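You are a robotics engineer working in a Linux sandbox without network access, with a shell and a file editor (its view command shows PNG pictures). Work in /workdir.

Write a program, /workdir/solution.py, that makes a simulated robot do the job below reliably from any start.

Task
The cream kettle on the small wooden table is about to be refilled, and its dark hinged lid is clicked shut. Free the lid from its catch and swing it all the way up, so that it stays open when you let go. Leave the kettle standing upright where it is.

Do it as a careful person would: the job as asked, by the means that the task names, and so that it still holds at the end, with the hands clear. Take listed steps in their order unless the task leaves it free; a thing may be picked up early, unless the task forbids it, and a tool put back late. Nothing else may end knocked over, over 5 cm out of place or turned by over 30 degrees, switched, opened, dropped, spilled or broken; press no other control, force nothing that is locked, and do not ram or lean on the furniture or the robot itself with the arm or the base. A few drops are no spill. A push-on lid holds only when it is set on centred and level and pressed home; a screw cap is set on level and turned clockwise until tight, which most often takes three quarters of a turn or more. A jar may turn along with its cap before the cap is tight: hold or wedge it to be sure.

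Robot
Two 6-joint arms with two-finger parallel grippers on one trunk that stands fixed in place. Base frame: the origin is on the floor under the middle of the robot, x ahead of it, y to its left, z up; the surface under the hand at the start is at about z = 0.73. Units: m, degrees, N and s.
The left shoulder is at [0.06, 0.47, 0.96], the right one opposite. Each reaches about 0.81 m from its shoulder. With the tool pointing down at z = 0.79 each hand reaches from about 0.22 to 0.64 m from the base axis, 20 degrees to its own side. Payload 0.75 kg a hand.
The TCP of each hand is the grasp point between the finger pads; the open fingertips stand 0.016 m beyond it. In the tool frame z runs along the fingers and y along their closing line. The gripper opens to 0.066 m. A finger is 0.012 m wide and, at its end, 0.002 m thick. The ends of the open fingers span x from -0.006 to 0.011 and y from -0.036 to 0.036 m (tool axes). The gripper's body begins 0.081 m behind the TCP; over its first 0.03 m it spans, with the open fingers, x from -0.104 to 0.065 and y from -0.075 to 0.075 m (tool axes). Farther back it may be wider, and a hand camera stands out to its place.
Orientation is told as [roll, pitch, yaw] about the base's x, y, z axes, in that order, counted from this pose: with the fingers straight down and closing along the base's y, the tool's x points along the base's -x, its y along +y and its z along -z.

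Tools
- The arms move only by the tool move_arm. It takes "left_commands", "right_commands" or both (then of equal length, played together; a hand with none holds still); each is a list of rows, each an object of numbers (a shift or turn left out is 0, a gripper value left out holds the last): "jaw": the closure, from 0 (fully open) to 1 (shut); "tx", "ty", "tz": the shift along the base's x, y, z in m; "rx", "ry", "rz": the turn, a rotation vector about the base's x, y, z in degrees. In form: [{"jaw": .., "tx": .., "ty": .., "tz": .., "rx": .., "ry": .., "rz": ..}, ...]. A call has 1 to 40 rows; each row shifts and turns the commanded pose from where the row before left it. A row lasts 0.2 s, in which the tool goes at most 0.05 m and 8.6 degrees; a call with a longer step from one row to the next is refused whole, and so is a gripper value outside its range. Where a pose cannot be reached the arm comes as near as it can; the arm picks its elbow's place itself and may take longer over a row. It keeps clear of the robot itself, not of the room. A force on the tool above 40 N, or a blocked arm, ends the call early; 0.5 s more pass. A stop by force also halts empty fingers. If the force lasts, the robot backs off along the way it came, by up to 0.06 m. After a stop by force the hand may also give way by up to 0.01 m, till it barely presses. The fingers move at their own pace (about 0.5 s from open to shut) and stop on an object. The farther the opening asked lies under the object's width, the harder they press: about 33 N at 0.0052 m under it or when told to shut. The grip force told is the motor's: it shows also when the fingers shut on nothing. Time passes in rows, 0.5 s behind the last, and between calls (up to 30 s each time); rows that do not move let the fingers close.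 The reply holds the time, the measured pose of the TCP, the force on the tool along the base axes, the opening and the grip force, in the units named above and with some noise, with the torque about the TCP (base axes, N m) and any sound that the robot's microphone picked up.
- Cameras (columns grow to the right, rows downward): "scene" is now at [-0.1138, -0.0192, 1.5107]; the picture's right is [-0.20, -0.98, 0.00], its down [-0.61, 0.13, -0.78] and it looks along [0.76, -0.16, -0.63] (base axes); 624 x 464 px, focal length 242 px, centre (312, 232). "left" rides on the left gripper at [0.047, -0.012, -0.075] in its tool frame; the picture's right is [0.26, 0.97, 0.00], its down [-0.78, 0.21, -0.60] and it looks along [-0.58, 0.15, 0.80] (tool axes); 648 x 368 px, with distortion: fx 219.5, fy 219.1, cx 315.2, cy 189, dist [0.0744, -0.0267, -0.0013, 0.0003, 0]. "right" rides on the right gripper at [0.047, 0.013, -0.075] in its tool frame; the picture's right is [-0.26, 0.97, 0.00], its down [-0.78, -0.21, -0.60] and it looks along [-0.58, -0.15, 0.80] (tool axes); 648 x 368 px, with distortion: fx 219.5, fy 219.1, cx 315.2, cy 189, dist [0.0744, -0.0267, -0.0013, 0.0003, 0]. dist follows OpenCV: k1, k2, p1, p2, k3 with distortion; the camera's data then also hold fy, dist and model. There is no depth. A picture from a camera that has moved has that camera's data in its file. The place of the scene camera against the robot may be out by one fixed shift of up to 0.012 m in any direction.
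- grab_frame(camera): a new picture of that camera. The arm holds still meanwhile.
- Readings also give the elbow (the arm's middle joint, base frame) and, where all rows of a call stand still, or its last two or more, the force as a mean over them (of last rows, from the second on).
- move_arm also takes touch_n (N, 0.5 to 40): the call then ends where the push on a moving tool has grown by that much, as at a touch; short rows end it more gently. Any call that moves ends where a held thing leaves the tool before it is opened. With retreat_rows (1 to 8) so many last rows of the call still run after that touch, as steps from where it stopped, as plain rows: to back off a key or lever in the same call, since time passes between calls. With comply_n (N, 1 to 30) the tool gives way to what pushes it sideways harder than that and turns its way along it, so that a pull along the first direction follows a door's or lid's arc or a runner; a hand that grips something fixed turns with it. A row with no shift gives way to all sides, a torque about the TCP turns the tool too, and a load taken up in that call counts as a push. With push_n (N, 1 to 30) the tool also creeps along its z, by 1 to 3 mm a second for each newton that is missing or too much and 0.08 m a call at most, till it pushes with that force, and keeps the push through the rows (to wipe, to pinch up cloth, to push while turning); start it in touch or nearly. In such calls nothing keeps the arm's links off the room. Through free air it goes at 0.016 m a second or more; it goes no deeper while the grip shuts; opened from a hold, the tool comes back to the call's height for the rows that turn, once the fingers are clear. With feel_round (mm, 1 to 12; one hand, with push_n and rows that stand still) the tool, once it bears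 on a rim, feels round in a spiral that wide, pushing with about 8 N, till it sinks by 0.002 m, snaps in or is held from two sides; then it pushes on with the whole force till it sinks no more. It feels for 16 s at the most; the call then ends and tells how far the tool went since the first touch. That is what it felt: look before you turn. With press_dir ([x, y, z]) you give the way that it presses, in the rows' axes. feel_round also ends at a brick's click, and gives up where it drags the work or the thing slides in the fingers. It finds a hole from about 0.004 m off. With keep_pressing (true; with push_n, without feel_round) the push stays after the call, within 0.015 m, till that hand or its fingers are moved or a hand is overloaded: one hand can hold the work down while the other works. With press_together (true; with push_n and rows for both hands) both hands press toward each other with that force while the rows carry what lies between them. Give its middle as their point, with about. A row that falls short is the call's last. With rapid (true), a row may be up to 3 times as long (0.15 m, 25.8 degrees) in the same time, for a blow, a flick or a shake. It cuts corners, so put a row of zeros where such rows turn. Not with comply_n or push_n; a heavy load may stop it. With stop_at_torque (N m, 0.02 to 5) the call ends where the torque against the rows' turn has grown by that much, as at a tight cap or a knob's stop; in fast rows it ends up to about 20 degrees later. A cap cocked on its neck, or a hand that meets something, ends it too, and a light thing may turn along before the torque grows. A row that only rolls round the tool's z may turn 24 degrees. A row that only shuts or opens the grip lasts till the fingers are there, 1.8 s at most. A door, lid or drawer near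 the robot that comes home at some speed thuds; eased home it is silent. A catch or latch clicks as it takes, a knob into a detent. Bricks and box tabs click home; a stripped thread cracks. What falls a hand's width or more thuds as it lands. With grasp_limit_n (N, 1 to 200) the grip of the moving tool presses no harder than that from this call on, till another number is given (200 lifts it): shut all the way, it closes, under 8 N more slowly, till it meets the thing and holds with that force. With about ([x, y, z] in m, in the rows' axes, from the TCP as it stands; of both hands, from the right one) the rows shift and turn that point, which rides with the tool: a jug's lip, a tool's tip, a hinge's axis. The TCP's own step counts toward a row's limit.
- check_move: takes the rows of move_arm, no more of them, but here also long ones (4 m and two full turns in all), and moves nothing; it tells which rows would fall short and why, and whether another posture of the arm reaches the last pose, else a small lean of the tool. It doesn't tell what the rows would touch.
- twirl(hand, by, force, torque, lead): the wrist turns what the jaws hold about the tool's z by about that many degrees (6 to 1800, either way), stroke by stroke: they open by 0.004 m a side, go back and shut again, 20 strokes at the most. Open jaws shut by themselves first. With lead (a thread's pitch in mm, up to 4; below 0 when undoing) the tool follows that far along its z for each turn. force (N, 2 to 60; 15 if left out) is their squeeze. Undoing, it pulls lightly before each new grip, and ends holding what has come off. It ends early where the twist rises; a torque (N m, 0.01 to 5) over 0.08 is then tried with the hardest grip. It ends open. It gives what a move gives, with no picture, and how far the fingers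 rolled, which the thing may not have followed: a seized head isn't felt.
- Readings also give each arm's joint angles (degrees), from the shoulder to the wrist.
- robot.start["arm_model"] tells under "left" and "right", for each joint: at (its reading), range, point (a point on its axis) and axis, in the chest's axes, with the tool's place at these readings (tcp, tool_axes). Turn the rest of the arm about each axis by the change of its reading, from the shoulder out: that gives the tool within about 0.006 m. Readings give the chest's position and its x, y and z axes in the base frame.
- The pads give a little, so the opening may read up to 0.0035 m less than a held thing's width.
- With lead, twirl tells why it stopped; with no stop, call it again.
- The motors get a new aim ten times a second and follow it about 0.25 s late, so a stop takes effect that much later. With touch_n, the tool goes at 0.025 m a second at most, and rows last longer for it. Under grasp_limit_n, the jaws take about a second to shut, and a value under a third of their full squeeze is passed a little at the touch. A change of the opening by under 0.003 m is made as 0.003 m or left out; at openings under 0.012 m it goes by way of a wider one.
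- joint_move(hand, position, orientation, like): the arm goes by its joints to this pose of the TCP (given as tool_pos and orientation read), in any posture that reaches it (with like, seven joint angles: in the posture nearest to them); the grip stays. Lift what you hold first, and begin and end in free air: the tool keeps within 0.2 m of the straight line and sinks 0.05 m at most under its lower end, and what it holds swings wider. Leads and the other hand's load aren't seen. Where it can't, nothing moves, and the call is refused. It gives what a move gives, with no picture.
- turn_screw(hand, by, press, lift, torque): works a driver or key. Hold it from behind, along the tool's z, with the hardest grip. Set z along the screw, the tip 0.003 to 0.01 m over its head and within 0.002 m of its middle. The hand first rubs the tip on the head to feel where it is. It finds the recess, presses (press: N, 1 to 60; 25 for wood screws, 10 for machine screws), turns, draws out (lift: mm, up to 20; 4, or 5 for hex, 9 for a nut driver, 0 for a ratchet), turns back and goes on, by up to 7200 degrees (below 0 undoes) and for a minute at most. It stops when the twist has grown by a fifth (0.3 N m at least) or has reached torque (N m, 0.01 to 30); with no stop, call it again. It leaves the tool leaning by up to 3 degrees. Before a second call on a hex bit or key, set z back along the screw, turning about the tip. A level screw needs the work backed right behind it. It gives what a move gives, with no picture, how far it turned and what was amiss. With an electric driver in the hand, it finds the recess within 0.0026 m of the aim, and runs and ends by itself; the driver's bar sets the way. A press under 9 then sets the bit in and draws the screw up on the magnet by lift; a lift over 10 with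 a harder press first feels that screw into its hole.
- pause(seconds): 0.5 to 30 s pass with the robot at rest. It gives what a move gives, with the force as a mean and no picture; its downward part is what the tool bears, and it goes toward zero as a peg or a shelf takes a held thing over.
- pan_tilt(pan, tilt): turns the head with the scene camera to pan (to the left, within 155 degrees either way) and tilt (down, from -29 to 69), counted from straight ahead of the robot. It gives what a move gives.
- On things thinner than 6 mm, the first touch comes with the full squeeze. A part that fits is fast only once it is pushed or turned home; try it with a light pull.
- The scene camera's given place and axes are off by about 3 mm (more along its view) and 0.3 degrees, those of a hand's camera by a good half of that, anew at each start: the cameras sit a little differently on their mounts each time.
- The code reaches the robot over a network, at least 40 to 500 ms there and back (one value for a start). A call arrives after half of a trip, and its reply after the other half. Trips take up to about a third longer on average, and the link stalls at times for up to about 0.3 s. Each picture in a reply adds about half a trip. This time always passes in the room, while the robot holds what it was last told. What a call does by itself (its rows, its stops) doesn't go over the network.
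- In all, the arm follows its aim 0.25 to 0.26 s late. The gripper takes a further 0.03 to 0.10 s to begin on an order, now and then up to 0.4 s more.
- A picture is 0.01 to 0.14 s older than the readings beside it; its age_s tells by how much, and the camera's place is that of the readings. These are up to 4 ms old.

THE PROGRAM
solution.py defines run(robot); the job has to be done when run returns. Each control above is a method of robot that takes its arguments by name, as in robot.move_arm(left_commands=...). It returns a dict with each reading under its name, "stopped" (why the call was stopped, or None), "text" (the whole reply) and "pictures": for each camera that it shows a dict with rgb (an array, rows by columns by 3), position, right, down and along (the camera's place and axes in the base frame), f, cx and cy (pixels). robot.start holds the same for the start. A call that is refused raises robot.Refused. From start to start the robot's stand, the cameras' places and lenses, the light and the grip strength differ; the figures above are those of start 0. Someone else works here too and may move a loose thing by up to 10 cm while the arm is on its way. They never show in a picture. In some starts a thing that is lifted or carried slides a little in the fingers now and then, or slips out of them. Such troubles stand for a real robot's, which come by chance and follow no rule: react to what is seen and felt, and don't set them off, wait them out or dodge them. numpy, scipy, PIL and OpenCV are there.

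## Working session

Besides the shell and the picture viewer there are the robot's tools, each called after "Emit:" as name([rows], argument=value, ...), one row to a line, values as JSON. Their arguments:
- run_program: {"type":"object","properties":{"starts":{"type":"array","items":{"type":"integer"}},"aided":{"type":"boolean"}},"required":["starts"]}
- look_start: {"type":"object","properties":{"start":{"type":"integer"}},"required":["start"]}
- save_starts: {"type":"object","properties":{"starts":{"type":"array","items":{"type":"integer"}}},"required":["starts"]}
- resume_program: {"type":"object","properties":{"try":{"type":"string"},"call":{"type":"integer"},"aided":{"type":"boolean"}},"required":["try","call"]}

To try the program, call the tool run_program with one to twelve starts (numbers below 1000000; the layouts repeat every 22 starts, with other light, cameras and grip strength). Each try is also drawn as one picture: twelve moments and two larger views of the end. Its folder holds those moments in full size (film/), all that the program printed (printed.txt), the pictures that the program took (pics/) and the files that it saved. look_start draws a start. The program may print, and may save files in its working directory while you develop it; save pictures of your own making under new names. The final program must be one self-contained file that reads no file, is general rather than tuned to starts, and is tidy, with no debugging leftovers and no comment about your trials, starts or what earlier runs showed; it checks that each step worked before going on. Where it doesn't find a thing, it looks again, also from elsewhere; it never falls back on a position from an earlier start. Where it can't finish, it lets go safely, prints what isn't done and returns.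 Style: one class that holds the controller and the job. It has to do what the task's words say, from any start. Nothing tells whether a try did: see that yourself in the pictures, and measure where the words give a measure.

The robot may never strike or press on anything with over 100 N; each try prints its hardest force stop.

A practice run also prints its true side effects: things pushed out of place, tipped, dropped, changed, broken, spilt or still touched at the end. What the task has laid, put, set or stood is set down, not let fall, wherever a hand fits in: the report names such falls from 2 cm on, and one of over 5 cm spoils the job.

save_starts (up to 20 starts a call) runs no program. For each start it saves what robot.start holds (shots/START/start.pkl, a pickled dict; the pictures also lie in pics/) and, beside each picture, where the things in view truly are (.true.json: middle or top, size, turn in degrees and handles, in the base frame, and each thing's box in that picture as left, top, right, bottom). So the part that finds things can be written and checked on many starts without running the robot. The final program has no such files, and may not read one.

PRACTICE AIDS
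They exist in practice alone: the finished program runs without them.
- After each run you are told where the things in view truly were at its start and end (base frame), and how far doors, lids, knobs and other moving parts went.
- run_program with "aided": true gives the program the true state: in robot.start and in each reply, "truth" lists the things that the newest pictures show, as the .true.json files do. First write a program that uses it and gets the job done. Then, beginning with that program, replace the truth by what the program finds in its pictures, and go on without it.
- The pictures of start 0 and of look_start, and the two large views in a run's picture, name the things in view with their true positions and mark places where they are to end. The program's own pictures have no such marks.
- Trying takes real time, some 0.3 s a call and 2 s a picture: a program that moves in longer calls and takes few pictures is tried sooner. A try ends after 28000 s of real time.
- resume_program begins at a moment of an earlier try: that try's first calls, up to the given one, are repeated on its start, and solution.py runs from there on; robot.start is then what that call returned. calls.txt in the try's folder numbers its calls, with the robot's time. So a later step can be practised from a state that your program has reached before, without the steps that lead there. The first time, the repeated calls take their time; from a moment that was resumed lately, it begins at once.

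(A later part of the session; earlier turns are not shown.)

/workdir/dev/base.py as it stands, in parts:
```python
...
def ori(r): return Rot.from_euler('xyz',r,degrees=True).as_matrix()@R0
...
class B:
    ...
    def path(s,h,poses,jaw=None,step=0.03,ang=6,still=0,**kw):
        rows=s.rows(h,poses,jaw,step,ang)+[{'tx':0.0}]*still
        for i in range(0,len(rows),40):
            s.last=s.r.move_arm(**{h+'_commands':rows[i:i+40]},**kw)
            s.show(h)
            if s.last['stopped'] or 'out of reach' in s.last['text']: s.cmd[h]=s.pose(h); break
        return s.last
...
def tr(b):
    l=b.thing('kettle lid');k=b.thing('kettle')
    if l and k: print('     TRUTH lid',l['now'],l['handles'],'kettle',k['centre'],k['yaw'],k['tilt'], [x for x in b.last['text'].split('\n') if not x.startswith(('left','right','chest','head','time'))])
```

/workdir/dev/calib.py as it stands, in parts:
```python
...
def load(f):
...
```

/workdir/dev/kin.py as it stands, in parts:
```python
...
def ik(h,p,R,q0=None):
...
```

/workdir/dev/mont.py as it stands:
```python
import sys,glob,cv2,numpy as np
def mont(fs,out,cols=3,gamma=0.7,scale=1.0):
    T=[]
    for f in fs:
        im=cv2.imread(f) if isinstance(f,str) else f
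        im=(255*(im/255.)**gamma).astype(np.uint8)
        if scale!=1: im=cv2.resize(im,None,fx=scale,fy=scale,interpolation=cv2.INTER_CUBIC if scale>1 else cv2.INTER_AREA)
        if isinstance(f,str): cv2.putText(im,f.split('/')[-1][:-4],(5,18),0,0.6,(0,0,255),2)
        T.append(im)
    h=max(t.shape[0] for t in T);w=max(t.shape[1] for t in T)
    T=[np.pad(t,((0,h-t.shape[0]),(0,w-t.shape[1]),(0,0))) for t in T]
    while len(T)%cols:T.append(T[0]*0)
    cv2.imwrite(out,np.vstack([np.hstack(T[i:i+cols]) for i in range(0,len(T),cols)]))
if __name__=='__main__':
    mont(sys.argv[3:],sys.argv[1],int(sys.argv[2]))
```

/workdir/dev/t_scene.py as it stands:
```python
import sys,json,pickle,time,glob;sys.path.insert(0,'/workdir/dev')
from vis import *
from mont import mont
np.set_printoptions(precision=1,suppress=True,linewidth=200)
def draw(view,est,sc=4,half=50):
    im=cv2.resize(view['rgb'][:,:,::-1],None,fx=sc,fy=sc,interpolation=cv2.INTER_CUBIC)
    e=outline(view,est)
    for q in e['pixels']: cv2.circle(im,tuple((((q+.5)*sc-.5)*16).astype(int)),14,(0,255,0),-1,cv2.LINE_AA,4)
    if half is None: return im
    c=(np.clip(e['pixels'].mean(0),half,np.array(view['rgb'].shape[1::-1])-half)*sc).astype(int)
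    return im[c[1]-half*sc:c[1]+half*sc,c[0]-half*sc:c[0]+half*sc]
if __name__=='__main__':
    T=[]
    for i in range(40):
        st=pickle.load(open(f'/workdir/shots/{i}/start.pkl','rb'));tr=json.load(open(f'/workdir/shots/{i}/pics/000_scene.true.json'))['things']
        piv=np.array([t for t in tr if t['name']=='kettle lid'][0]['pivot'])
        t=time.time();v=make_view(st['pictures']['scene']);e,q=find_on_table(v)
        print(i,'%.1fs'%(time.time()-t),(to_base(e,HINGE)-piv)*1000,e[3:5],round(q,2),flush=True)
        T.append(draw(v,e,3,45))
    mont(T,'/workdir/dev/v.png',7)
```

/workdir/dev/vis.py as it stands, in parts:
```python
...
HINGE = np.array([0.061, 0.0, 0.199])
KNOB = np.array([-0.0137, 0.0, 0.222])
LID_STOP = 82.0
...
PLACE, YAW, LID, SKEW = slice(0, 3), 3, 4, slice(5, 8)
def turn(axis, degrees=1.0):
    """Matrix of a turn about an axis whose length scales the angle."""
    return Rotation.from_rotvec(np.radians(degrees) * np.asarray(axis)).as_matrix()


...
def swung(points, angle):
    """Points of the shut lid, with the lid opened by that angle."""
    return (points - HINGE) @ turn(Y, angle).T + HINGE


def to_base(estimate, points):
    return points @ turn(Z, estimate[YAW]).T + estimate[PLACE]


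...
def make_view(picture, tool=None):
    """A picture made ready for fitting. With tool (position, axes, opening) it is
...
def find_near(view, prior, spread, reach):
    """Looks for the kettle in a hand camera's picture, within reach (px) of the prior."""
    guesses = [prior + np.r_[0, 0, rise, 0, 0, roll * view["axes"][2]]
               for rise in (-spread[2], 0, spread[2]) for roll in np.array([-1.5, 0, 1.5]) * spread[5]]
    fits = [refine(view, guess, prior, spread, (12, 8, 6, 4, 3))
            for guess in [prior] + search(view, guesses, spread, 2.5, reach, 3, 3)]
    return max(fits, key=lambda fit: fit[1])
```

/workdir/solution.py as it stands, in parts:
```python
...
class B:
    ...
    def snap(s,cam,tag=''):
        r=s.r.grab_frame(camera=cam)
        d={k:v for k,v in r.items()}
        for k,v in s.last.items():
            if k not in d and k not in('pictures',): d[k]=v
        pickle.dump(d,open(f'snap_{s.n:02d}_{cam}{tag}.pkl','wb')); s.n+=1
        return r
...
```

View /workdir/dev/v.png

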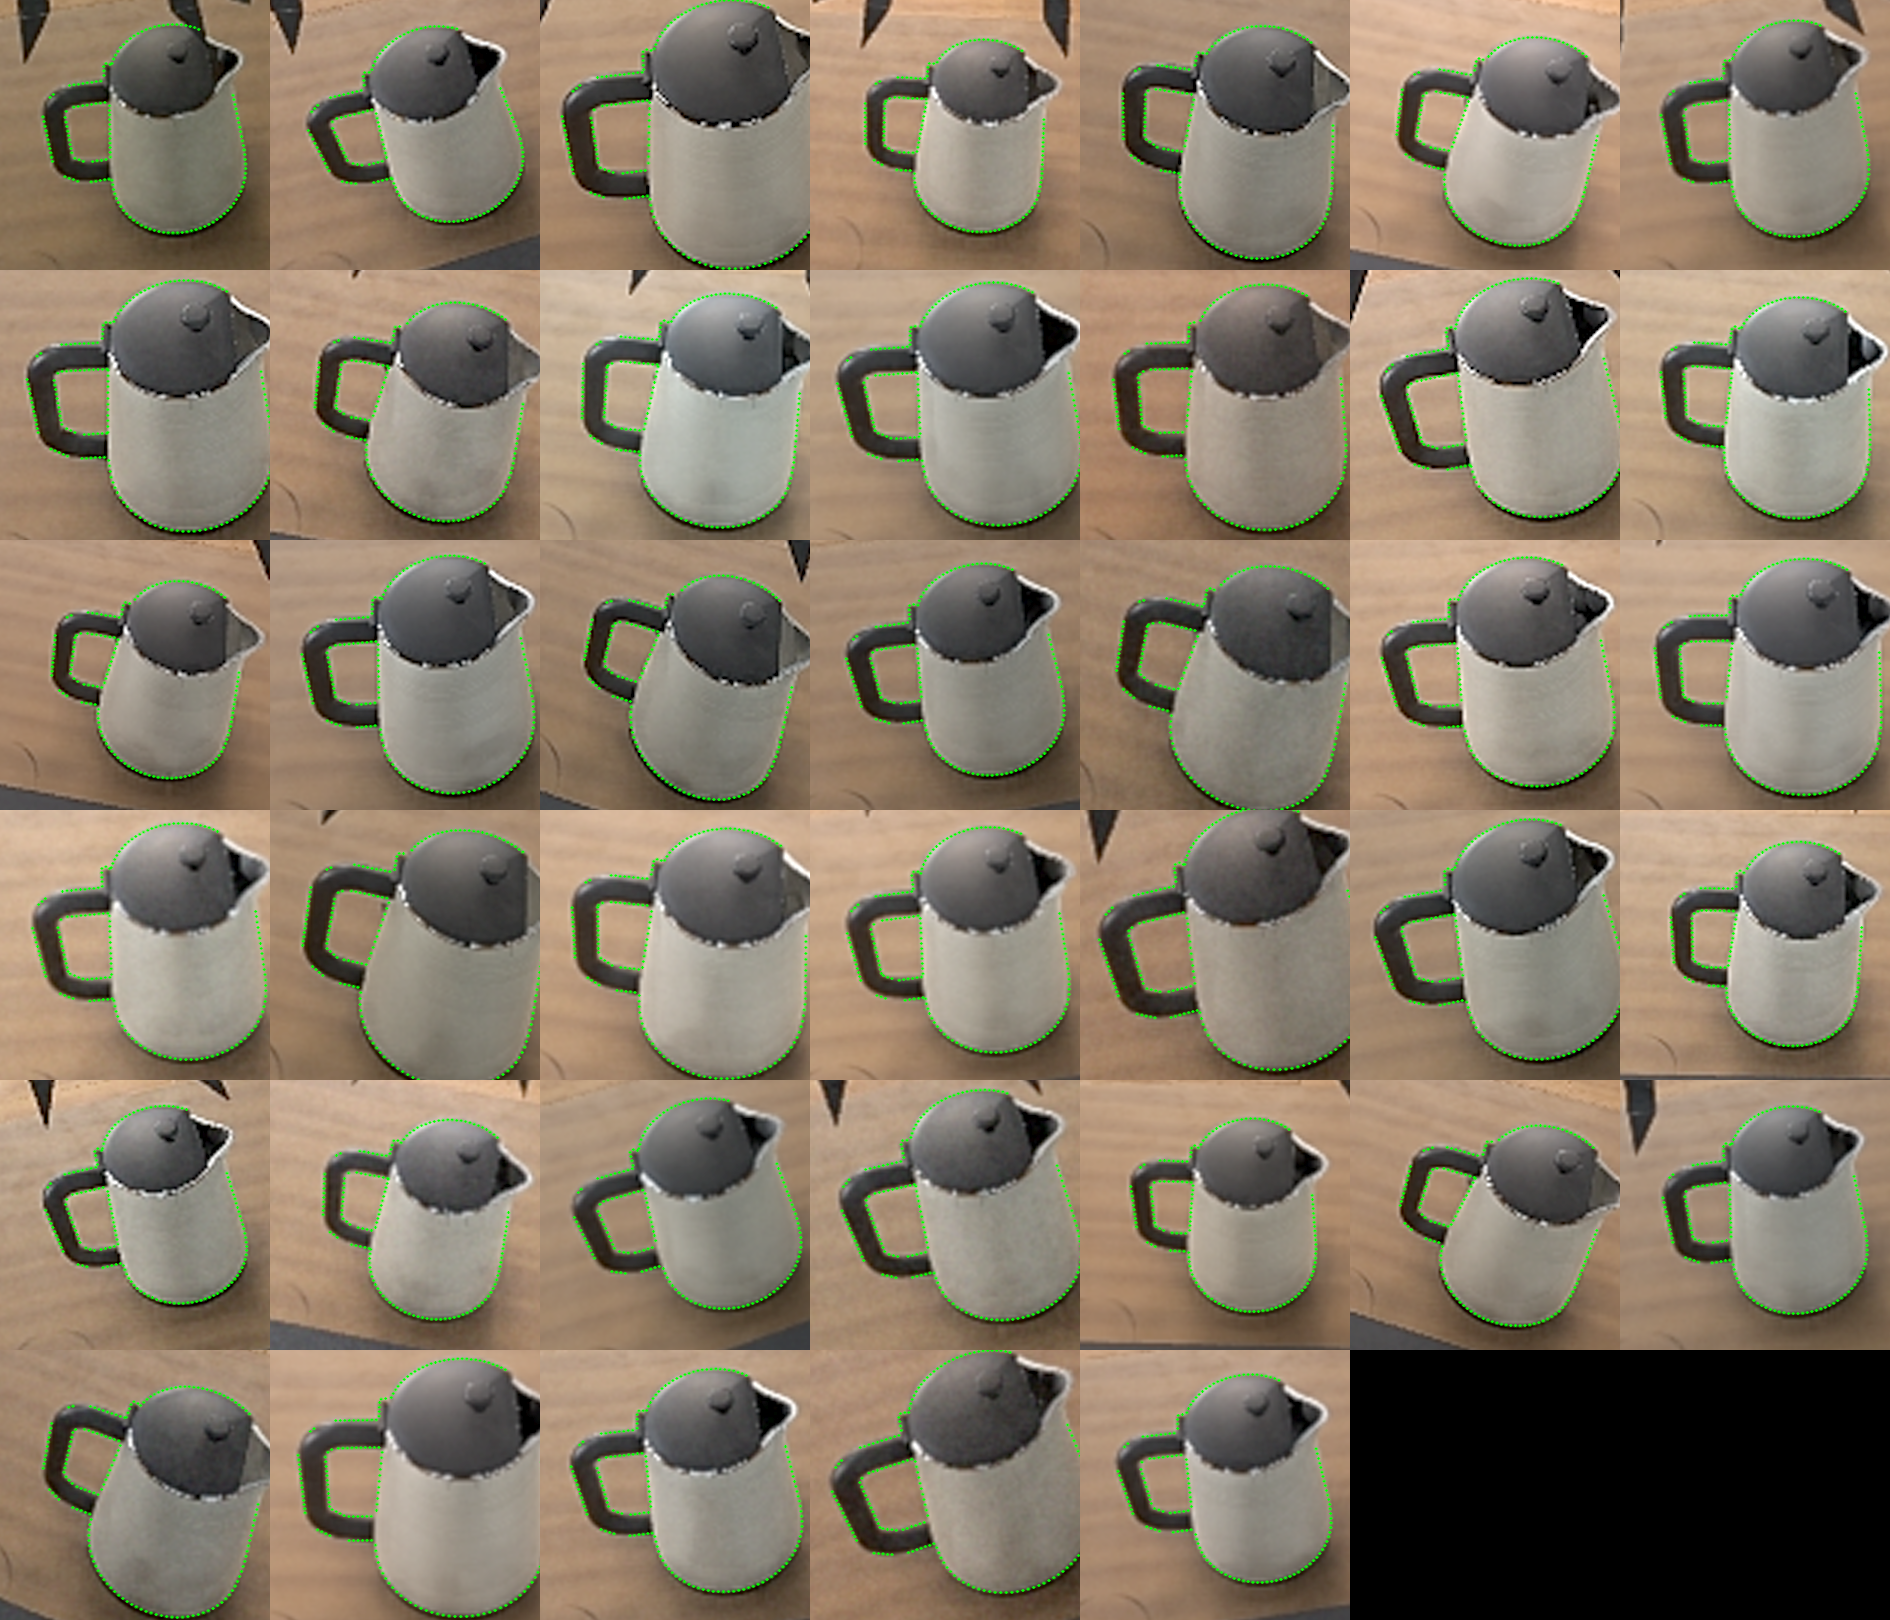

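```bash
cd /workdir; cat > dev/t_hand.py <<'E'
import sys,json,pickle,time,glob;sys.path.insert(0,'/workdir/dev')
from vis import *
from mont import mont
from t_scene import draw
from base import ori
rng=np.random.default_rng(0)
fs=[f for r in('003_start0','006_start1','007_start0','008_start0') for f in sorted(glob.glob(f'/workdir/runs/{r}/snap*'))]
T=[]
for f in fs:
    d=pickle.load(open(f,'rb'));(c,p),=d['pictures'].items();tr={t['name']:t for t in d['truth']}
    if 'kettle lid' not in tr or c=='scene': continue
    if abs(abs(d[c+'_orientation'][2])-90)>15 or d[c+'_grip_width']<.04: continue
    if c=='right' and d[c+'_orientation'][1]<-55: continue
    l=tr['kettle lid'];v=make_view(p,(np.array(d[c+'_tool_pos']),ori(d[c+'_orientation']),d[c+'_grip_width']))
    e0=np.r_[np.array(l['pivot'])-turn(Z,90)@HINGE,90,l['now'],0,0,0]
    for k in range(3):
        pr=e0+np.r_[rng.normal(0,.007,3),rng.normal(0,1,2),0,0,0]
        t=time.time();e,q=find_near(v,pr,np.array([.012,.012,.01,1.5,1.5,3.5,3.5,3.5]),60)
        print(f[14:-4],'%.1fs'%(time.time()-t),(to_base(e,swung(KNOB,e[4]))-to_base(e0,swung(KNOB,e0[4])))*1000,e[3:],round(q,2),flush=True)
    T.append(draw(v,e,2,None)[:400,340:980])
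mont(T,'/workdir/dev/v2.png',3)
E
python3 dev/t_hand.py
```

```text
003_start0/snap_01_left 0.4s [-5.6961 -6.8321 -1.8477] [90.0781 -0.2721  0.5518  4.3934  0.5514] 0.99
003_start0/snap_01_left 0.3s [-6.3759 -6.0834 -2.1917] [89.2467 -0.7986  0.9413  4.6117  0.7477] 0.99
003_start0/snap_01_left 0.3s [-6.343  -5.6157 -2.2299] [89.7323 -0.4479  1.0342  4.529   0.3556] 0.99
003_start0/snap_02_left 0.4s [-2.2244 -3.8476 -2.5999] [89.9276  0.649   1.3407  4.3236  2.5395] 0.97
003_start0/snap_02_left 0.4s [-3.0661 -3.9053 -2.3957] [90.4158  0.8849  1.2217  4.2028 -0.3283] 0.96
003_start0/snap_02_left 0.3s [-3.09   -4.2065 -2.5136] [89.627   0.5251  1.251   4.1235 -0.338 ] 0.99
003_start0/snap_03_left 0.4s [-1.0014 -4.1788 -3.0725] [90.1516 -0.9878  1.9378  4.2021  2.0591] 0.99
003_start0/snap_03_left 0.4s [-0.8912 -3.7578 -3.0187] [90.3667 -0.4683  1.9771  4.184   2.3052] 0.98
003_start0/snap_03_left 0.4s [-1.0358 -4.0055 -3.0826] [90.3089 -0.9585  2.0493  4.2949  2.4898] 0.98
003_start0/snap_04_left 0.5s [ 0.0334 -5.0487 -1.6917] [90.8992 -0.165   0.0671  7.9143  4.7532] 0.98
003_start0/snap_04_left 0.4s [-1.6423 -4.9056 -2.0975] [90.0666 -0.5636  0.4418  7.9767  3.6267] 0.98
003_start0/snap_04_left 0.4s [-3.141  -5.1044 -1.8586] [88.4417 -0.3286  0.3317  7.9259  2.5867] 0.98
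003_start0/snap_05_left 0.5s [-2.4632 -5.27   -2.2199] [89.0602 -0.0422 -0.0732  7.8619  2.3651] 0.94
003_start0/snap_05_left 0.5s [-1.4437 -4.6614 -2.5823] [89.9706 -0.6253  0.3881  7.8459  3.6554] 0.96
003_start0/snap_05_left 0.5s [-2.386  -5.3317 -2.0598] [88.9701  0.2066 -0.2685  7.8115  2.407 ] 0.94
003_start0/snap_06_left 0.6s [-7.1038 -7.2904  3.1577] [89.9738  1.0933 -2.9287  8.869  -0.1126] 0.87
003_start0/snap_06_left 0.5s [-5.7407 -7.0629 -0.8462] [89.1084 -0.8629 -1.5819  8.7846  0.4515] 0.91
003_start0/snap_06_left 0.6s [-3.676  -8.7911  3.9308] [89.3964  0.7398 -3.3005  8.6075  0.9486] 0.88
003_start0/snap_07_right 0.5s [ 0.3634 -5.6844  2.4665] [89.3212  0.3302 -0.4781 -0.9351 -0.136 ] 0.87
003_start0/snap_07_right 0.5s [ 0.4966 -5.2717  2.1087] [88.712  -0.0323 -0.3427 -0.8849 -0.7194] 0.85
003_start0/snap_07_right 0.5s [ 0.5774 -5.5421  2.5711] [88.9837  0.4171 -0.4427 -0.9397 -0.4892] 0.86
003_start0/snap_08_right 0.4s [ 0.3546 -6.0875  2.3428] [88.0896  0.4371 -0.9478 -0.7184 -1.445 ] 0.83
003_start0/snap_08_right 0.4s [ 0.0246 -6.306   2.502 ] [90.1282  0.6073 -1.0174 -0.798   0.5513] 0.84
003_start0/snap_08_right 0.5s [-0.1158 -5.8471  2.5168] [90.6728  0.5468 -0.8181 -0.8149  1.0946] 0.84
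003_start0/snap_09_right 0.5s [ -3.5124 -11.1106  -2.873 ] [87.9923 -1.6017 -4.1052  0.5962  2.2864] 0.73
003_start0/snap_09_right 0.5s [ -4.3699 -11.2986  -2.9991] [88.863  -1.741  -4.1218  0.5725  3.2159] 0.73
003_start0/snap_09_right 0.5s [ 4.2869 -3.2673  4.4486] [91.9442  1.8467 -0.5552 -0.1337 -2.1698] 0.75
006_start1/snap_13_left 0.6s [-3.4779 -2.6695  3.8303] [88.5685 -0.645  -1.7042 -1.6344 -1.8795] 0.93
006_start1/snap_13_left 0.6s [ 0.3685 -2.837   4.0586] [90.677  -0.7177 -1.7573 -1.5824 -0.9001] 0.93
006_start1/snap_13_left 0.6s [-3.4195 -2.8464  3.988 ] [89.5888 -0.6435 -1.7595 -1.596  -1.9076] 0.93
006_start1/snap_14_left 0.4s [ 0.7006 -0.2095  1.1416] [89.6257  0.2606 -0.6203 -0.7257 -1.1865] 0.99
006_start1/snap_14_left 0.4s [-0.9821 -2.3632  1.2194] [88.8686 -1.3508 -0.7898 -0.645  -1.8572] 0.99
006_start1/snap_14_left 0.4s [0.7964 0.8401 1.3585] [90.0627  1.3896 -0.5863 -0.7351 -1.1877] 0.99
007_start0/snap_01_left 0.5s [-0.3141 -5.641  -1.9259] [90.697   0.0939 -0.1493  7.2674  5.198 ] 0.94
007_start0/snap_01_left 0.6s [-0.6269 -5.7404 -2.0957] [89.5799 -0.1231  0.0623  7.1469  4.6389] 0.93
007_start0/snap_01_left 0.6s [-2.1143 -5.4562 -2.2246] [87.602  -0.319   0.4562  7.1423  2.532 ] 0.94
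007_start0/snap_03_left 0.5s [-1.7216 -5.1013 -2.2811] [89.1672 -0.2393  0.5241  7.346   3.4443] 0.94
007_start0/snap_03_left 0.5s [-1.3918 -5.0377 -2.3141] [89.6628 -0.3073  0.5551  7.3505  3.9347] 0.94
007_start0/snap_03_left 0.5s [-1.6789 -5.1995 -2.2727] [89.2215 -0.3469  0.4897  7.3358  3.5071] 0.94
007_start0/snap_05_left 0.5s [-1.6035 -4.4932 -2.2536] [88.9849  0.0249  0.5383  7.3673  3.3957] 0.9
007_start0/snap_05_left 0.5s [-1.2682 -4.5873 -2.1489] [89.992   0.2215  0.3389  7.4448  3.8972] 0.89
007_start0/snap_05_left 0.5s [-1.9404 -4.5637 -2.1898] [88.9932  0.1721  0.4549  7.4315  2.8567] 0.9
007_start0/snap_06_left 0.6s [-0.4843 -1.9268 -2.6948] [89.6143 -1.2014  3.5649  7.3622  5.2213] 0.8
007_start0/snap_06_left 0.6s [-0.0666 -3.5382 -2.6321] [88.3676 -0.6729  1.5576  6.9166  4.1435] 0.78
007_start0/snap_06_left 0.5s [-0.9633 -5.4526 -3.1482] [90.6559 -2.2204  2.9068  7.958   0.1453] 0.78
008_start0/snap_08_left 0.5s [-5.8268 -4.5556  0.5713] [90.5005 80.2805 -1.8525  7.9058 -2.1114] 0.91
008_start0/snap_08_left 0.5s [-4.6932 -5.0439  2.0026] [91.7264 80.6016 -2.7289  7.8891 -1.2205] 0.92
008_start0/snap_08_left 0.6s [-8.9085 -3.7518 -0.6689] [87.8687 80.5626 -1.1373  8.1307 -4.3636] 0.92
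```

View /workdir/dev/v2.png

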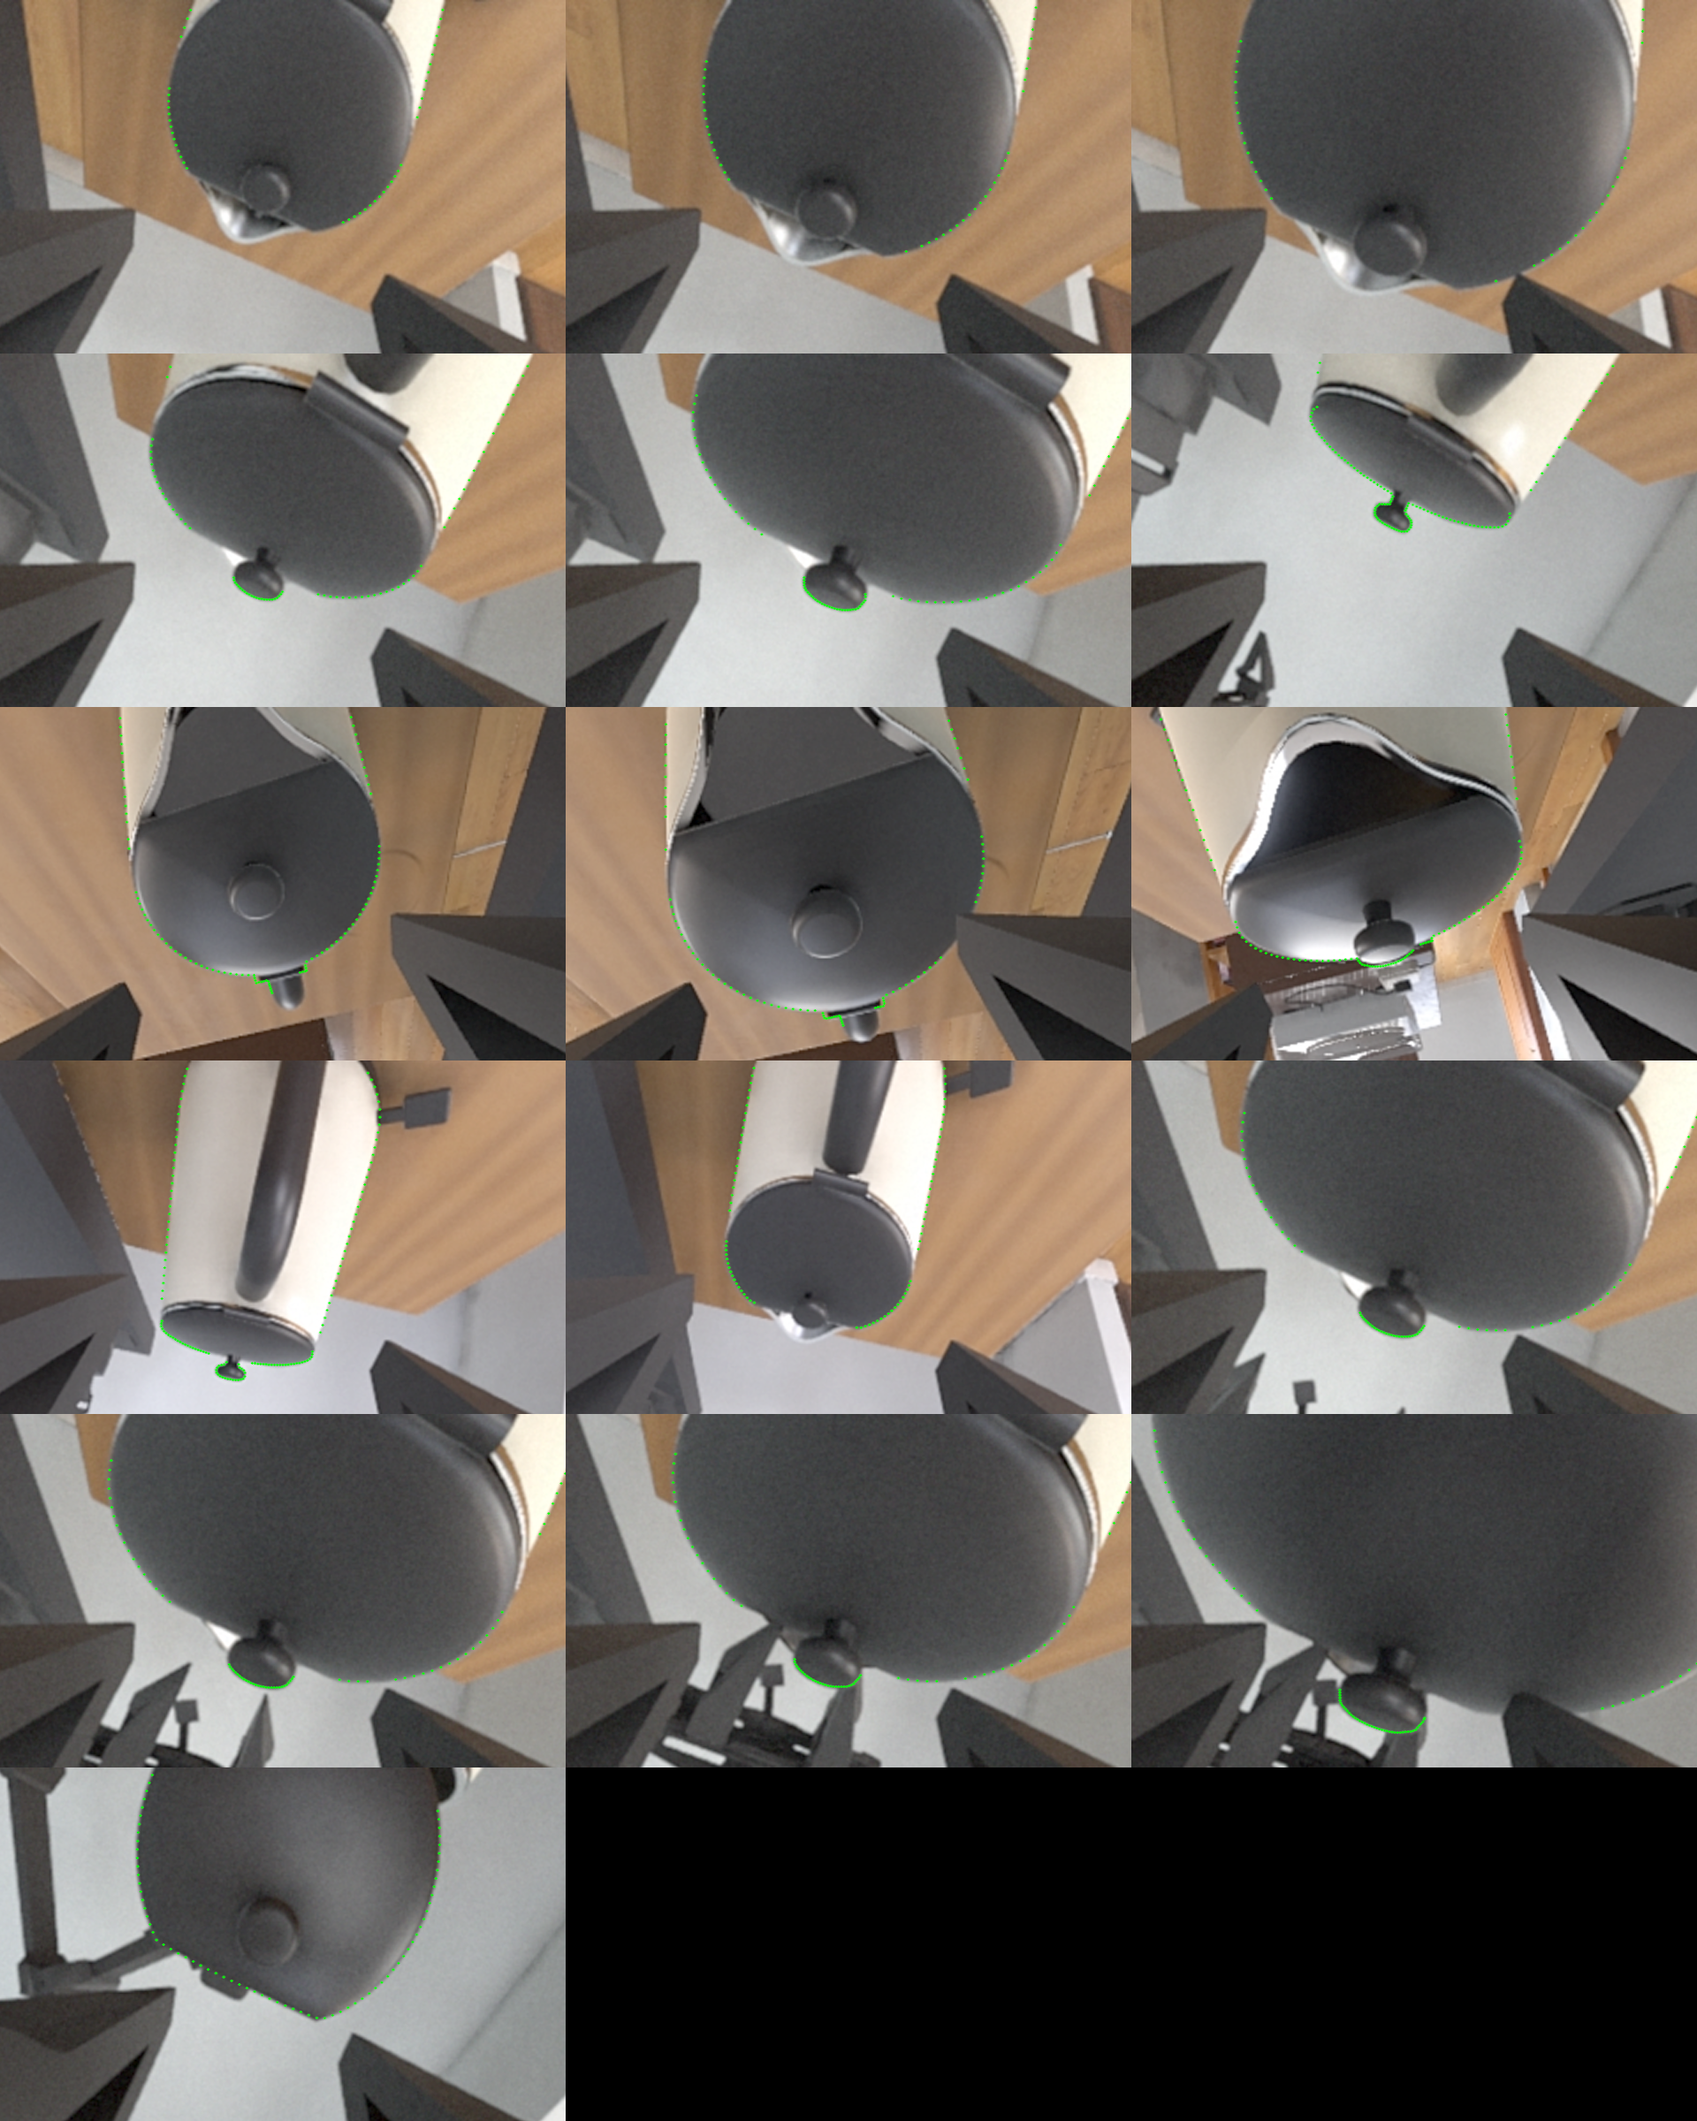

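```bash
cd /workdir; cat > dev/job.py <<'E'


# Hand poses in the kettle's frame. Tilts are degrees from straight down.
KNOB_DEPTH = 0.005                    # the knob's middle lies this far beyond the TCP
KNOB_WIDTHS = (0.020, 0.026)          # openings that mean a grip across the knob's head
SPOUT_LOOK = (np.array([-0.04, 0, 0.335]), 20)
SPOUT_HOVER = (np.array([-0.085, 0, 0.26]), 70)
SPOUT_REST = (np.array([-0.066, 0, 0.207]), 70)

# The joints are soft, so a push is set by how far the aim lies beyond the tool.
HOLD_DOWN = 0.018
MOST_PULL = 0.055
SAG = 0.012

GOOD_FIT = 0.6
OPEN_ENOUGH = LID_STOP - 4
ATTEMPTS = 5


class KettleOpener:
    """One hand holds the kettle down by its spout while the other pulls the lid
    off its catch by the knob and swings it to its stop. A step that doesn't work
    raises RuntimeError; the hands then let go and the job starts from a new look."""

    def __init__(self, robot):
        self.robot = robot
        self.reading = robot.start
        self.aim = {hand: self.pose(hand) for hand in ("left", "right")}
        self.puller = self.holder = None
        self.near = set()
        self.spout_shift = 0.0

    # Moving

    def pose(self, hand):
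        angles = Rotation.from_euler("xyz", self.reading[f"{hand}_orientation"], degrees=True)
        return np.array(self.reading[f"{hand}_tool_pos"]), angles.as_matrix() @ np.diag([-1, 1, -1])

    def position(self, hand):
        return self.pose(hand)[0]

    def lead(self, hand):
        """How far the hand's aim lies ahead of the hand."""
        return self.aim[hand][0] - self.position(hand)

    def steer(self, hand, poses, step=0.02, jaw=None):
        """Takes the hand's aim through the poses and lets the hand settle."""
        rows = []
        for position, axes in poses:
            shift = position - self.aim[hand][0]
            spin = Rotation.from_matrix(axes @ self.aim[hand][1].T).as_rotvec(degrees=True)
            count = int(max(np.linalg.norm(shift) / step, np.linalg.norm(spin) / (300 * step))) + 1
            rows += [dict(zip(("tx", "ty", "tz", "rx", "ry", "rz"), (np.r_[shift, spin] / count).tolist()))] * count
            self.aim[hand] = position, axes
        rows += [{"tx": 0.0}] * (2 if jaw is None else 5)
        if jaw is not None:
            rows = [dict(row, jaw=jaw) for row in rows]
        for first in range(0, len(rows), 40):
            try:
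                self.reading = self.robot.move_arm(**{f"{hand}_commands": rows[first:first + 40]})
                trouble = self.reading["stopped"] or ("out of reach" in self.reading["text"] and "out of reach")
            except self.robot.Refused as refusal:
                trouble = refusal
            if trouble:
                self.aim[hand] = self.pose(hand)
                raise RuntimeError(f"the {hand} arm stopped: {trouble}")

    def nudge(self, hand, shift, step=0.01, jaw=None):
        position, axes = self.aim[hand]
        self.steer(hand, [(position + shift, axes)], step, jaw)

    def reach(self, hand, pose, within, step=0.01, jaw=None):
        """Brings the hand itself to the pose, making up for what it trails its aim by."""
        position, axes = pose
        for _ in range(6):
            self.steer(hand, [(position + self.lead(hand), axes)], step, jaw)
            if np.linalg.norm(position - self.position(hand)) < within:
                return
            if np.linalg.norm(self.lead(hand)) > 0.035:
                break
        if np.linalg.norm(position - self.position(hand)) > 2 * within:
            raise RuntimeError(f"the {hand} hand did not get to its place")

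    def park(self):
        for hand, side in (("left", 1), ("right", -1)):
            axes = turn(Z, -60 * side) @ np.diag([-1, 1, -1])
            self.steer(hand, [(np.array([0.32, 0.25 * side, 1.13]), axes)], jaw=0.0)

    @staticmethod
    def knob_pose(kettle, angle, standoff=0.0):
        """The pulling hand's pose at the knob. It comes from the handle's side and tilts
        less than the lid does, so that it stays clear of the handle."""
        axes = turn(Y, 45 + 0.45 * min(angle, LID_STOP)) @ np.diag([1, -1, -1])
        point = swung(KNOB, angle) - (KNOB_DEPTH + standoff) * axes[:, 2]
        return to_base(kettle, point), turn(-kettle[SKEW]) @ turn(Z, kettle[YAW]) @ axes

    @staticmethod
    def spout_pose(kettle, point, tilt):
        axes = turn(Y, -tilt) @ np.diag([-1, 1, -1])
        return to_base(kettle, point), turn(-kettle[SKEW]) @ turn(Z, kettle[YAW]) @ axes

    # Looking

    def picture(self, camera):
        picture = self.robot.grab_frame(camera=camera)["pictures"][camera]
        if camera == "scene":
            return make_view(picture)
        return make_view(picture, (*self.pose(camera), self.reading[f"{camera}_grip_width"]))

    def survey(self):
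        """Finds the kettle with the head's camera, turning the head if need be."""
        for direction in (None, (0, 50), (20, 45), (-20, 45)):
            if direction:
                self.reading = self.robot.pan_tilt(pan=direction[0], tilt=direction[1])
            kettle, support = find_on_table(self.picture("scene"))
            if support > GOOD_FIT:
                kettle[LID] = np.clip(kettle[LID], 0, 90) * (kettle[LID] > 3)
                return kettle
        raise RuntimeError("no upright kettle is to be seen")

    def look(self, hand, kettle, first):
        """Where the kettle is as this hand's readings count, from its own camera."""
        shift, skew, reach = (0.012, 3.5, 60) if first else (0.004, 1.2, 21)
        spread = np.array([shift, shift, shift, 1, 2 if kettle[LID] else 0.1, skew, skew, skew])
        for _ in range(2):
            seen, support = find_near(self.picture(hand), kettle, spread, reach)
            if support > GOOD_FIT and np.linalg.norm(seen[PLACE] - kettle[PLACE]) < 0.018 + shift:
                return seen
        raise RuntimeError(f"the {hand} camera does not show the kettle where it was")

    # The steps

    def hover_over_spout(self, kettle):
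        hand = self.holder
        self.steer(hand, [self.spout_pose(kettle, *SPOUT_LOOK)])
        self.near.add(hand)
        kettle = self.look(hand, kettle, first=True)
        self.steer(hand, [self.spout_pose(kettle, *SPOUT_HOVER)], jaw=0.5)
        return kettle

    def grip_knob(self, kettle):
        hand = self.puller
        self.steer(hand, [self.knob_pose(kettle, kettle[LID], 0.10)])
        self.near.add(hand)
        kettle = self.look(hand, kettle, first=True)
        for standoff, within in ((0.04, 0.005), (0.015, 0.002)):
            self.reach(hand, self.knob_pose(kettle, kettle[LID], standoff), within)
            kettle = self.look(hand, kettle, first=False)
        self.reach(hand, self.knob_pose(kettle, kettle[LID]), 0.0015, step=0.005)
        self.nudge(hand, 0, jaw=1.0)
        self.check_grip()
        return kettle

    def check_grip(self):
        if not KNOB_WIDTHS[0] < self.reading[f"{self.puller}_grip_width"] < KNOB_WIDTHS[1]:
            raise RuntimeError("the knob is not in the grip")

    def hold_down(self, kettle):
        """Lowers the holding fingers onto the spout's rim until they bear on it."""
        hand = self.holder
        rest, axes = self.spout_pose(kettle, SPOUT_REST[0] - X * self.spout_shift, SPOUT_REST[1])
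        self.reach(hand, (rest + 0.03 * Z, axes), 0.003)
        self.reach(hand, (rest + 0.016 * Z, axes), 0.003)
        free_lead = self.lead(hand)[2]
        while self.lead(hand)[2] > free_lead - HOLD_DOWN:
            if self.position(hand)[2] < rest[2] - 0.015:
                raise RuntimeError("the fingers did not meet the spout")
            self.nudge(hand, -0.005 * Z, step=0.003)

    def lid_angle(self, kettle):
        """The lid's angle, from where the pulling hand is on its arc."""
        angles = np.arange(-5, 110, 0.25)
        arc = np.array([self.knob_pose(kettle, angle)[0] for angle in angles])
        return angles[np.linalg.norm(arc - self.position(self.puller), axis=1).argmin()]

    def free_catch(self, kettle):
        """Pulls the knob up a little harder each time, without turning, until the lid comes."""
        level = self.position(self.holder)[2]
        upward = turn(Z, kettle[YAW]) @ (0.1, 0, 1)
        while self.lid_angle(kettle) < 8:
            if self.lead(self.puller)[2] > MOST_PULL or self.position(self.holder)[2] > level + 0.005:
                self.spout_shift += 0.005
                raise RuntimeError("the lid did not come off its catch")
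            self.nudge(self.puller, 0.005 * upward, step=0.003)
            self.check_grip()

    def swing_open(self, kettle):
        """Leads the knob round the hinge until the hand is held up by the lid's stop."""
        def follow(angles):
            poses = [self.knob_pose(kettle, angle) for angle in angles]
            self.steer(self.puller, [(position + SAG * Z, axes) for position, axes in poses], step=0.005)
            self.check_grip()
            return angles[-1] - self.lid_angle(kettle)

        angle, least_lag = self.lid_angle(kettle) + 3, np.inf
        while angle < LID_STOP + 20:
            angles = angle + 3 * np.arange(1, 5 if angle < LID_STOP - 20 else 2)
            angle, lag = angles[-1], follow(angles)
            if lag > 20:
                break
            if angle > LID_STOP - 20:
                least_lag = min(least_lag, lag)
            if angle - lag > LID_STOP - 6 and lag > least_lag + 3:
                return
        raise RuntimeError("the lid did not come to its stop")

    def let_go(self):
        """Takes the strain off, opens the grip and draws both hands back the way they came."""
        if self.puller in self.near:
            hand = self.puller
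            self.nudge(hand, 0.5 * SAG * Z - self.lead(hand), step=0.003)
            self.nudge(hand, 0, jaw=0.3)
            self.nudge(hand, SAG * Z - 0.08 * self.aim[hand][1][:, 2])
            self.near.remove(hand)
        if self.holder in self.near:
            hand = self.holder
            self.nudge(hand, (0.04 + SAG - self.lead(hand)[2]) * Z)
            self.nudge(hand, -0.06 * self.aim[hand][1][:, 2])
            self.near.remove(hand)

    def open_lid(self, kettle):
        self.puller, self.holder = ("left", "right") if np.sin(np.radians(kettle[YAW])) > 0 else ("right", "left")
        at_spout = self.hover_over_spout(kettle)
        at_knob = self.grip_knob(kettle)
        self.hold_down(at_spout)
        self.free_catch(at_knob)
        self.swing_open(at_knob)

    def run(self):
        for attempt in range(ATTEMPTS + 1):
            try:
                self.let_go()
                self.park()
                kettle = self.survey()
                if kettle[LID] >= OPEN_ENOUGH:
                    print(f"Done: the lid stands open at about {kettle[LID]:.0f} degrees.")
                    return
                if attempt < ATTEMPTS:
                    self.open_lid(kettle)
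            except RuntimeError as trouble:
                print(f"Starting again: {trouble}.")
        print("Not done: the kettle's lid was not seen standing fully open.")


def run(robot):
    KettleOpener(robot).run()
E
cat > dev/wrap.py <<'E'


# ---- dev wrapper ----
import pickle
np.set_printoptions(precision=1, suppress=True, linewidth=220)
class Spy:
    def __init__(s, r): s.r=r; s.start=r.start; s.Refused=r.Refused; s.last=r.start; s.n=0; s.job=None
    def tr(s,L):
        T={t['name']:t for t in L.get('truth',[])}
        if 'kettle lid' in T and 'kettle' in T:
            return f" | lid {T['kettle lid']['now']} k {T['kettle']['centre']} {T['kettle']['yaw']} {T['kettle']['tilt']}"
        return ''
    def move_arm(s,**k):
        L=s.last=s.r.move_arm(**k); s.n+=1; h='left' if 'left_commands' in k else 'right'
        p=np.array(L[h+'_tool_pos']); extra=[x for x in L['text'].split('\n') if not x.startswith(('left','right','chest','head','time','truth'))]
        print(f"{s.n:3d} {h[0]} t{L['time']:.0f}",p*1000,'lead',(s.job.aim[h][0]-p)*1000,'F',np.round(L[h+'_force']).astype(int),'w',L[h+'_grip_width'],s.tr(L),L['stopped'] or '',extra or '')
        return L
    def pan_tilt(s,**k): s.n+=1; s.last=s.r.pan_tilt(**k); return s.last
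    def pause(s,**k): s.n+=1; s.last=s.r.pause(**k); return s.last
    def grab_frame(s,camera):
        r=s.r.grab_frame(camera=camera); s.n+=1; d=dict(s.last); d.update(r); s.snap=d
        pickle.dump(d,open(f'snap_{s.n:03d}_{camera}.pkl','wb')); return r
def spy_on(robot):
    global find_near, find_on_table
    spy=Spy(robot); fn,ft=find_near,find_on_table
    def rep(tag,e,q):
        T={t['name']:t for t in spy.snap.get('truth',[])}
        err=(to_base(e,HINGE)-T['kettle lid']['pivot'])*1000 if 'kettle lid' in T else ''
        print(f'{spy.n:3d} SEE',tag,e[:3]*1000,e[3:],'q %.2f'%q,'err',err); pickle.dump(e,open(f'est_{spy.n:03d}.pkl','wb')); return e,q
    find_near=lambda *a: rep('hand',*fn(*a))
    find_on_table=lambda *a: rep('scene',*ft(*a))
    job=spy.job=KettleOpener(spy)
    for name in ('hover_over_spout','grip_knob','hold_down','free_catch','swing_open','let_go'):
        def wrapped(*a,f=getattr(job,name),name=name):
            print('--',name); r=f(*a)
            if name in SNAPS: spy.grab_frame(SNAPS[name])
            return r
        setattr(job,name,wrapped)
    return job
SNAPS={'hover_over_spout':'right','grip_knob':'left','hold_down':'right','swing_open':'left'}
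def run(robot):
    spy_on(robot).run()
E
cat dev/vis.py dev/job.py > dev/core.py; cat dev/core.py dev/wrap.py > solution.py
cat > dev/t_reach.py <<'E'
import sys;sys.path.insert(0,'/workdir/dev')
from core import *
import kin
np.set_printoptions(precision=0,suppress=True,linewidth=200)
K=KettleOpener
def chain(h,poses):
    q=None;worst=0;minw=999;p0,R0=poses[0]
    for p,R in poses:
        w=Rotation.from_matrix(R@R0.T).as_rotvec()
        for s in np.linspace(0,1,5)[1:]:
            q,e=kin.ik(h,p0+(p-p0)*s,Rotation.from_rotvec(w*s).as_matrix()@R0,q);worst=max(worst,e);minw=min(minw,abs(q[5]))
        p0,R0=p,R
    return worst,minw
D=np.diag([-1.,1,-1])
for x in(.24,.29,.339,.389,.44,.49):
  out=[]
  for y in(-.135,-.085,-.035,.015,.065,.115):
    k=np.array([x,y,.73,90,0,0,0,0.])
    pl=(np.array([.32,.25,1.13]),turn(Z,-60)@D);pr=(np.array([.32,-.25,1.13]),turn(Z,60)@D)
    L=chain('left',[(np.array([.273,.1,1.11]),D),pl,K.knob_pose(k,0,.1),K.knob_pose(k,0),K.knob_pose(k,40),K.knob_pose(k,90),K.knob_pose(k,85,.08),pl])
    R=chain('right',[(np.array([.273,-.1,1.11]),D),pr,K.spout_pose(k,*SPOUT_LOOK),K.spout_pose(k,*SPOUT_HOVER),K.spout_pose(k,SPOUT_REST[0]-.025*Z,70),K.spout_pose(k,SPOUT_REST[0]+[-.06,0,.07],70),pr])
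    out.append('L%3.0f/%2.0f R%3.0f/%2.0f'%(*L,*R))
  print(x,' | '.join(out),flush=True)
E
python3 dev/t_reach.py
```

```text
0.24 L  0/22 R  0/52 | L  0/23 R  0/44 | L  0/24 R  0/37 | L  0/26 R  0/31 | L  0/29 R  0/28 | L  0/32 R  0/25
0.29 L  0/27 R  0/56 | L  0/29 R  0/49 | L  0/30 R  0/43 | L  0/32 R  0/37 | L  0/34 R  0/34 | L  0/37 R  0/31
0.339 L  0/33 R  0/59 | L  0/34 R  0/53 | L  0/36 R  0/48 | L  0/38 R  0/43 | L  0/40 R  0/39 | L  0/42 R 14/37
0.389 L  0/38 R  0/63 | L  0/40 R  0/57 | L  0/41 R  0/52 | L  0/43 R  0/48 | L  0/45 R  5/45 | L  0/47 R 31/42
0.44 L 12/44 R  0/66 | L  0/45 R  0/61 | L  0/47 R  0/56 | L  0/49 R  3/53 | L  0/51 R 26/49 | L  0/52 R 50/45
0.49 L 36/49 R  0/69 | L 10/51 R  0/65 | L  0/53 R  6/60 | L  0/55 R 26/56 | L  0/56 R 48/52 | L  0/58 R 71/48
```

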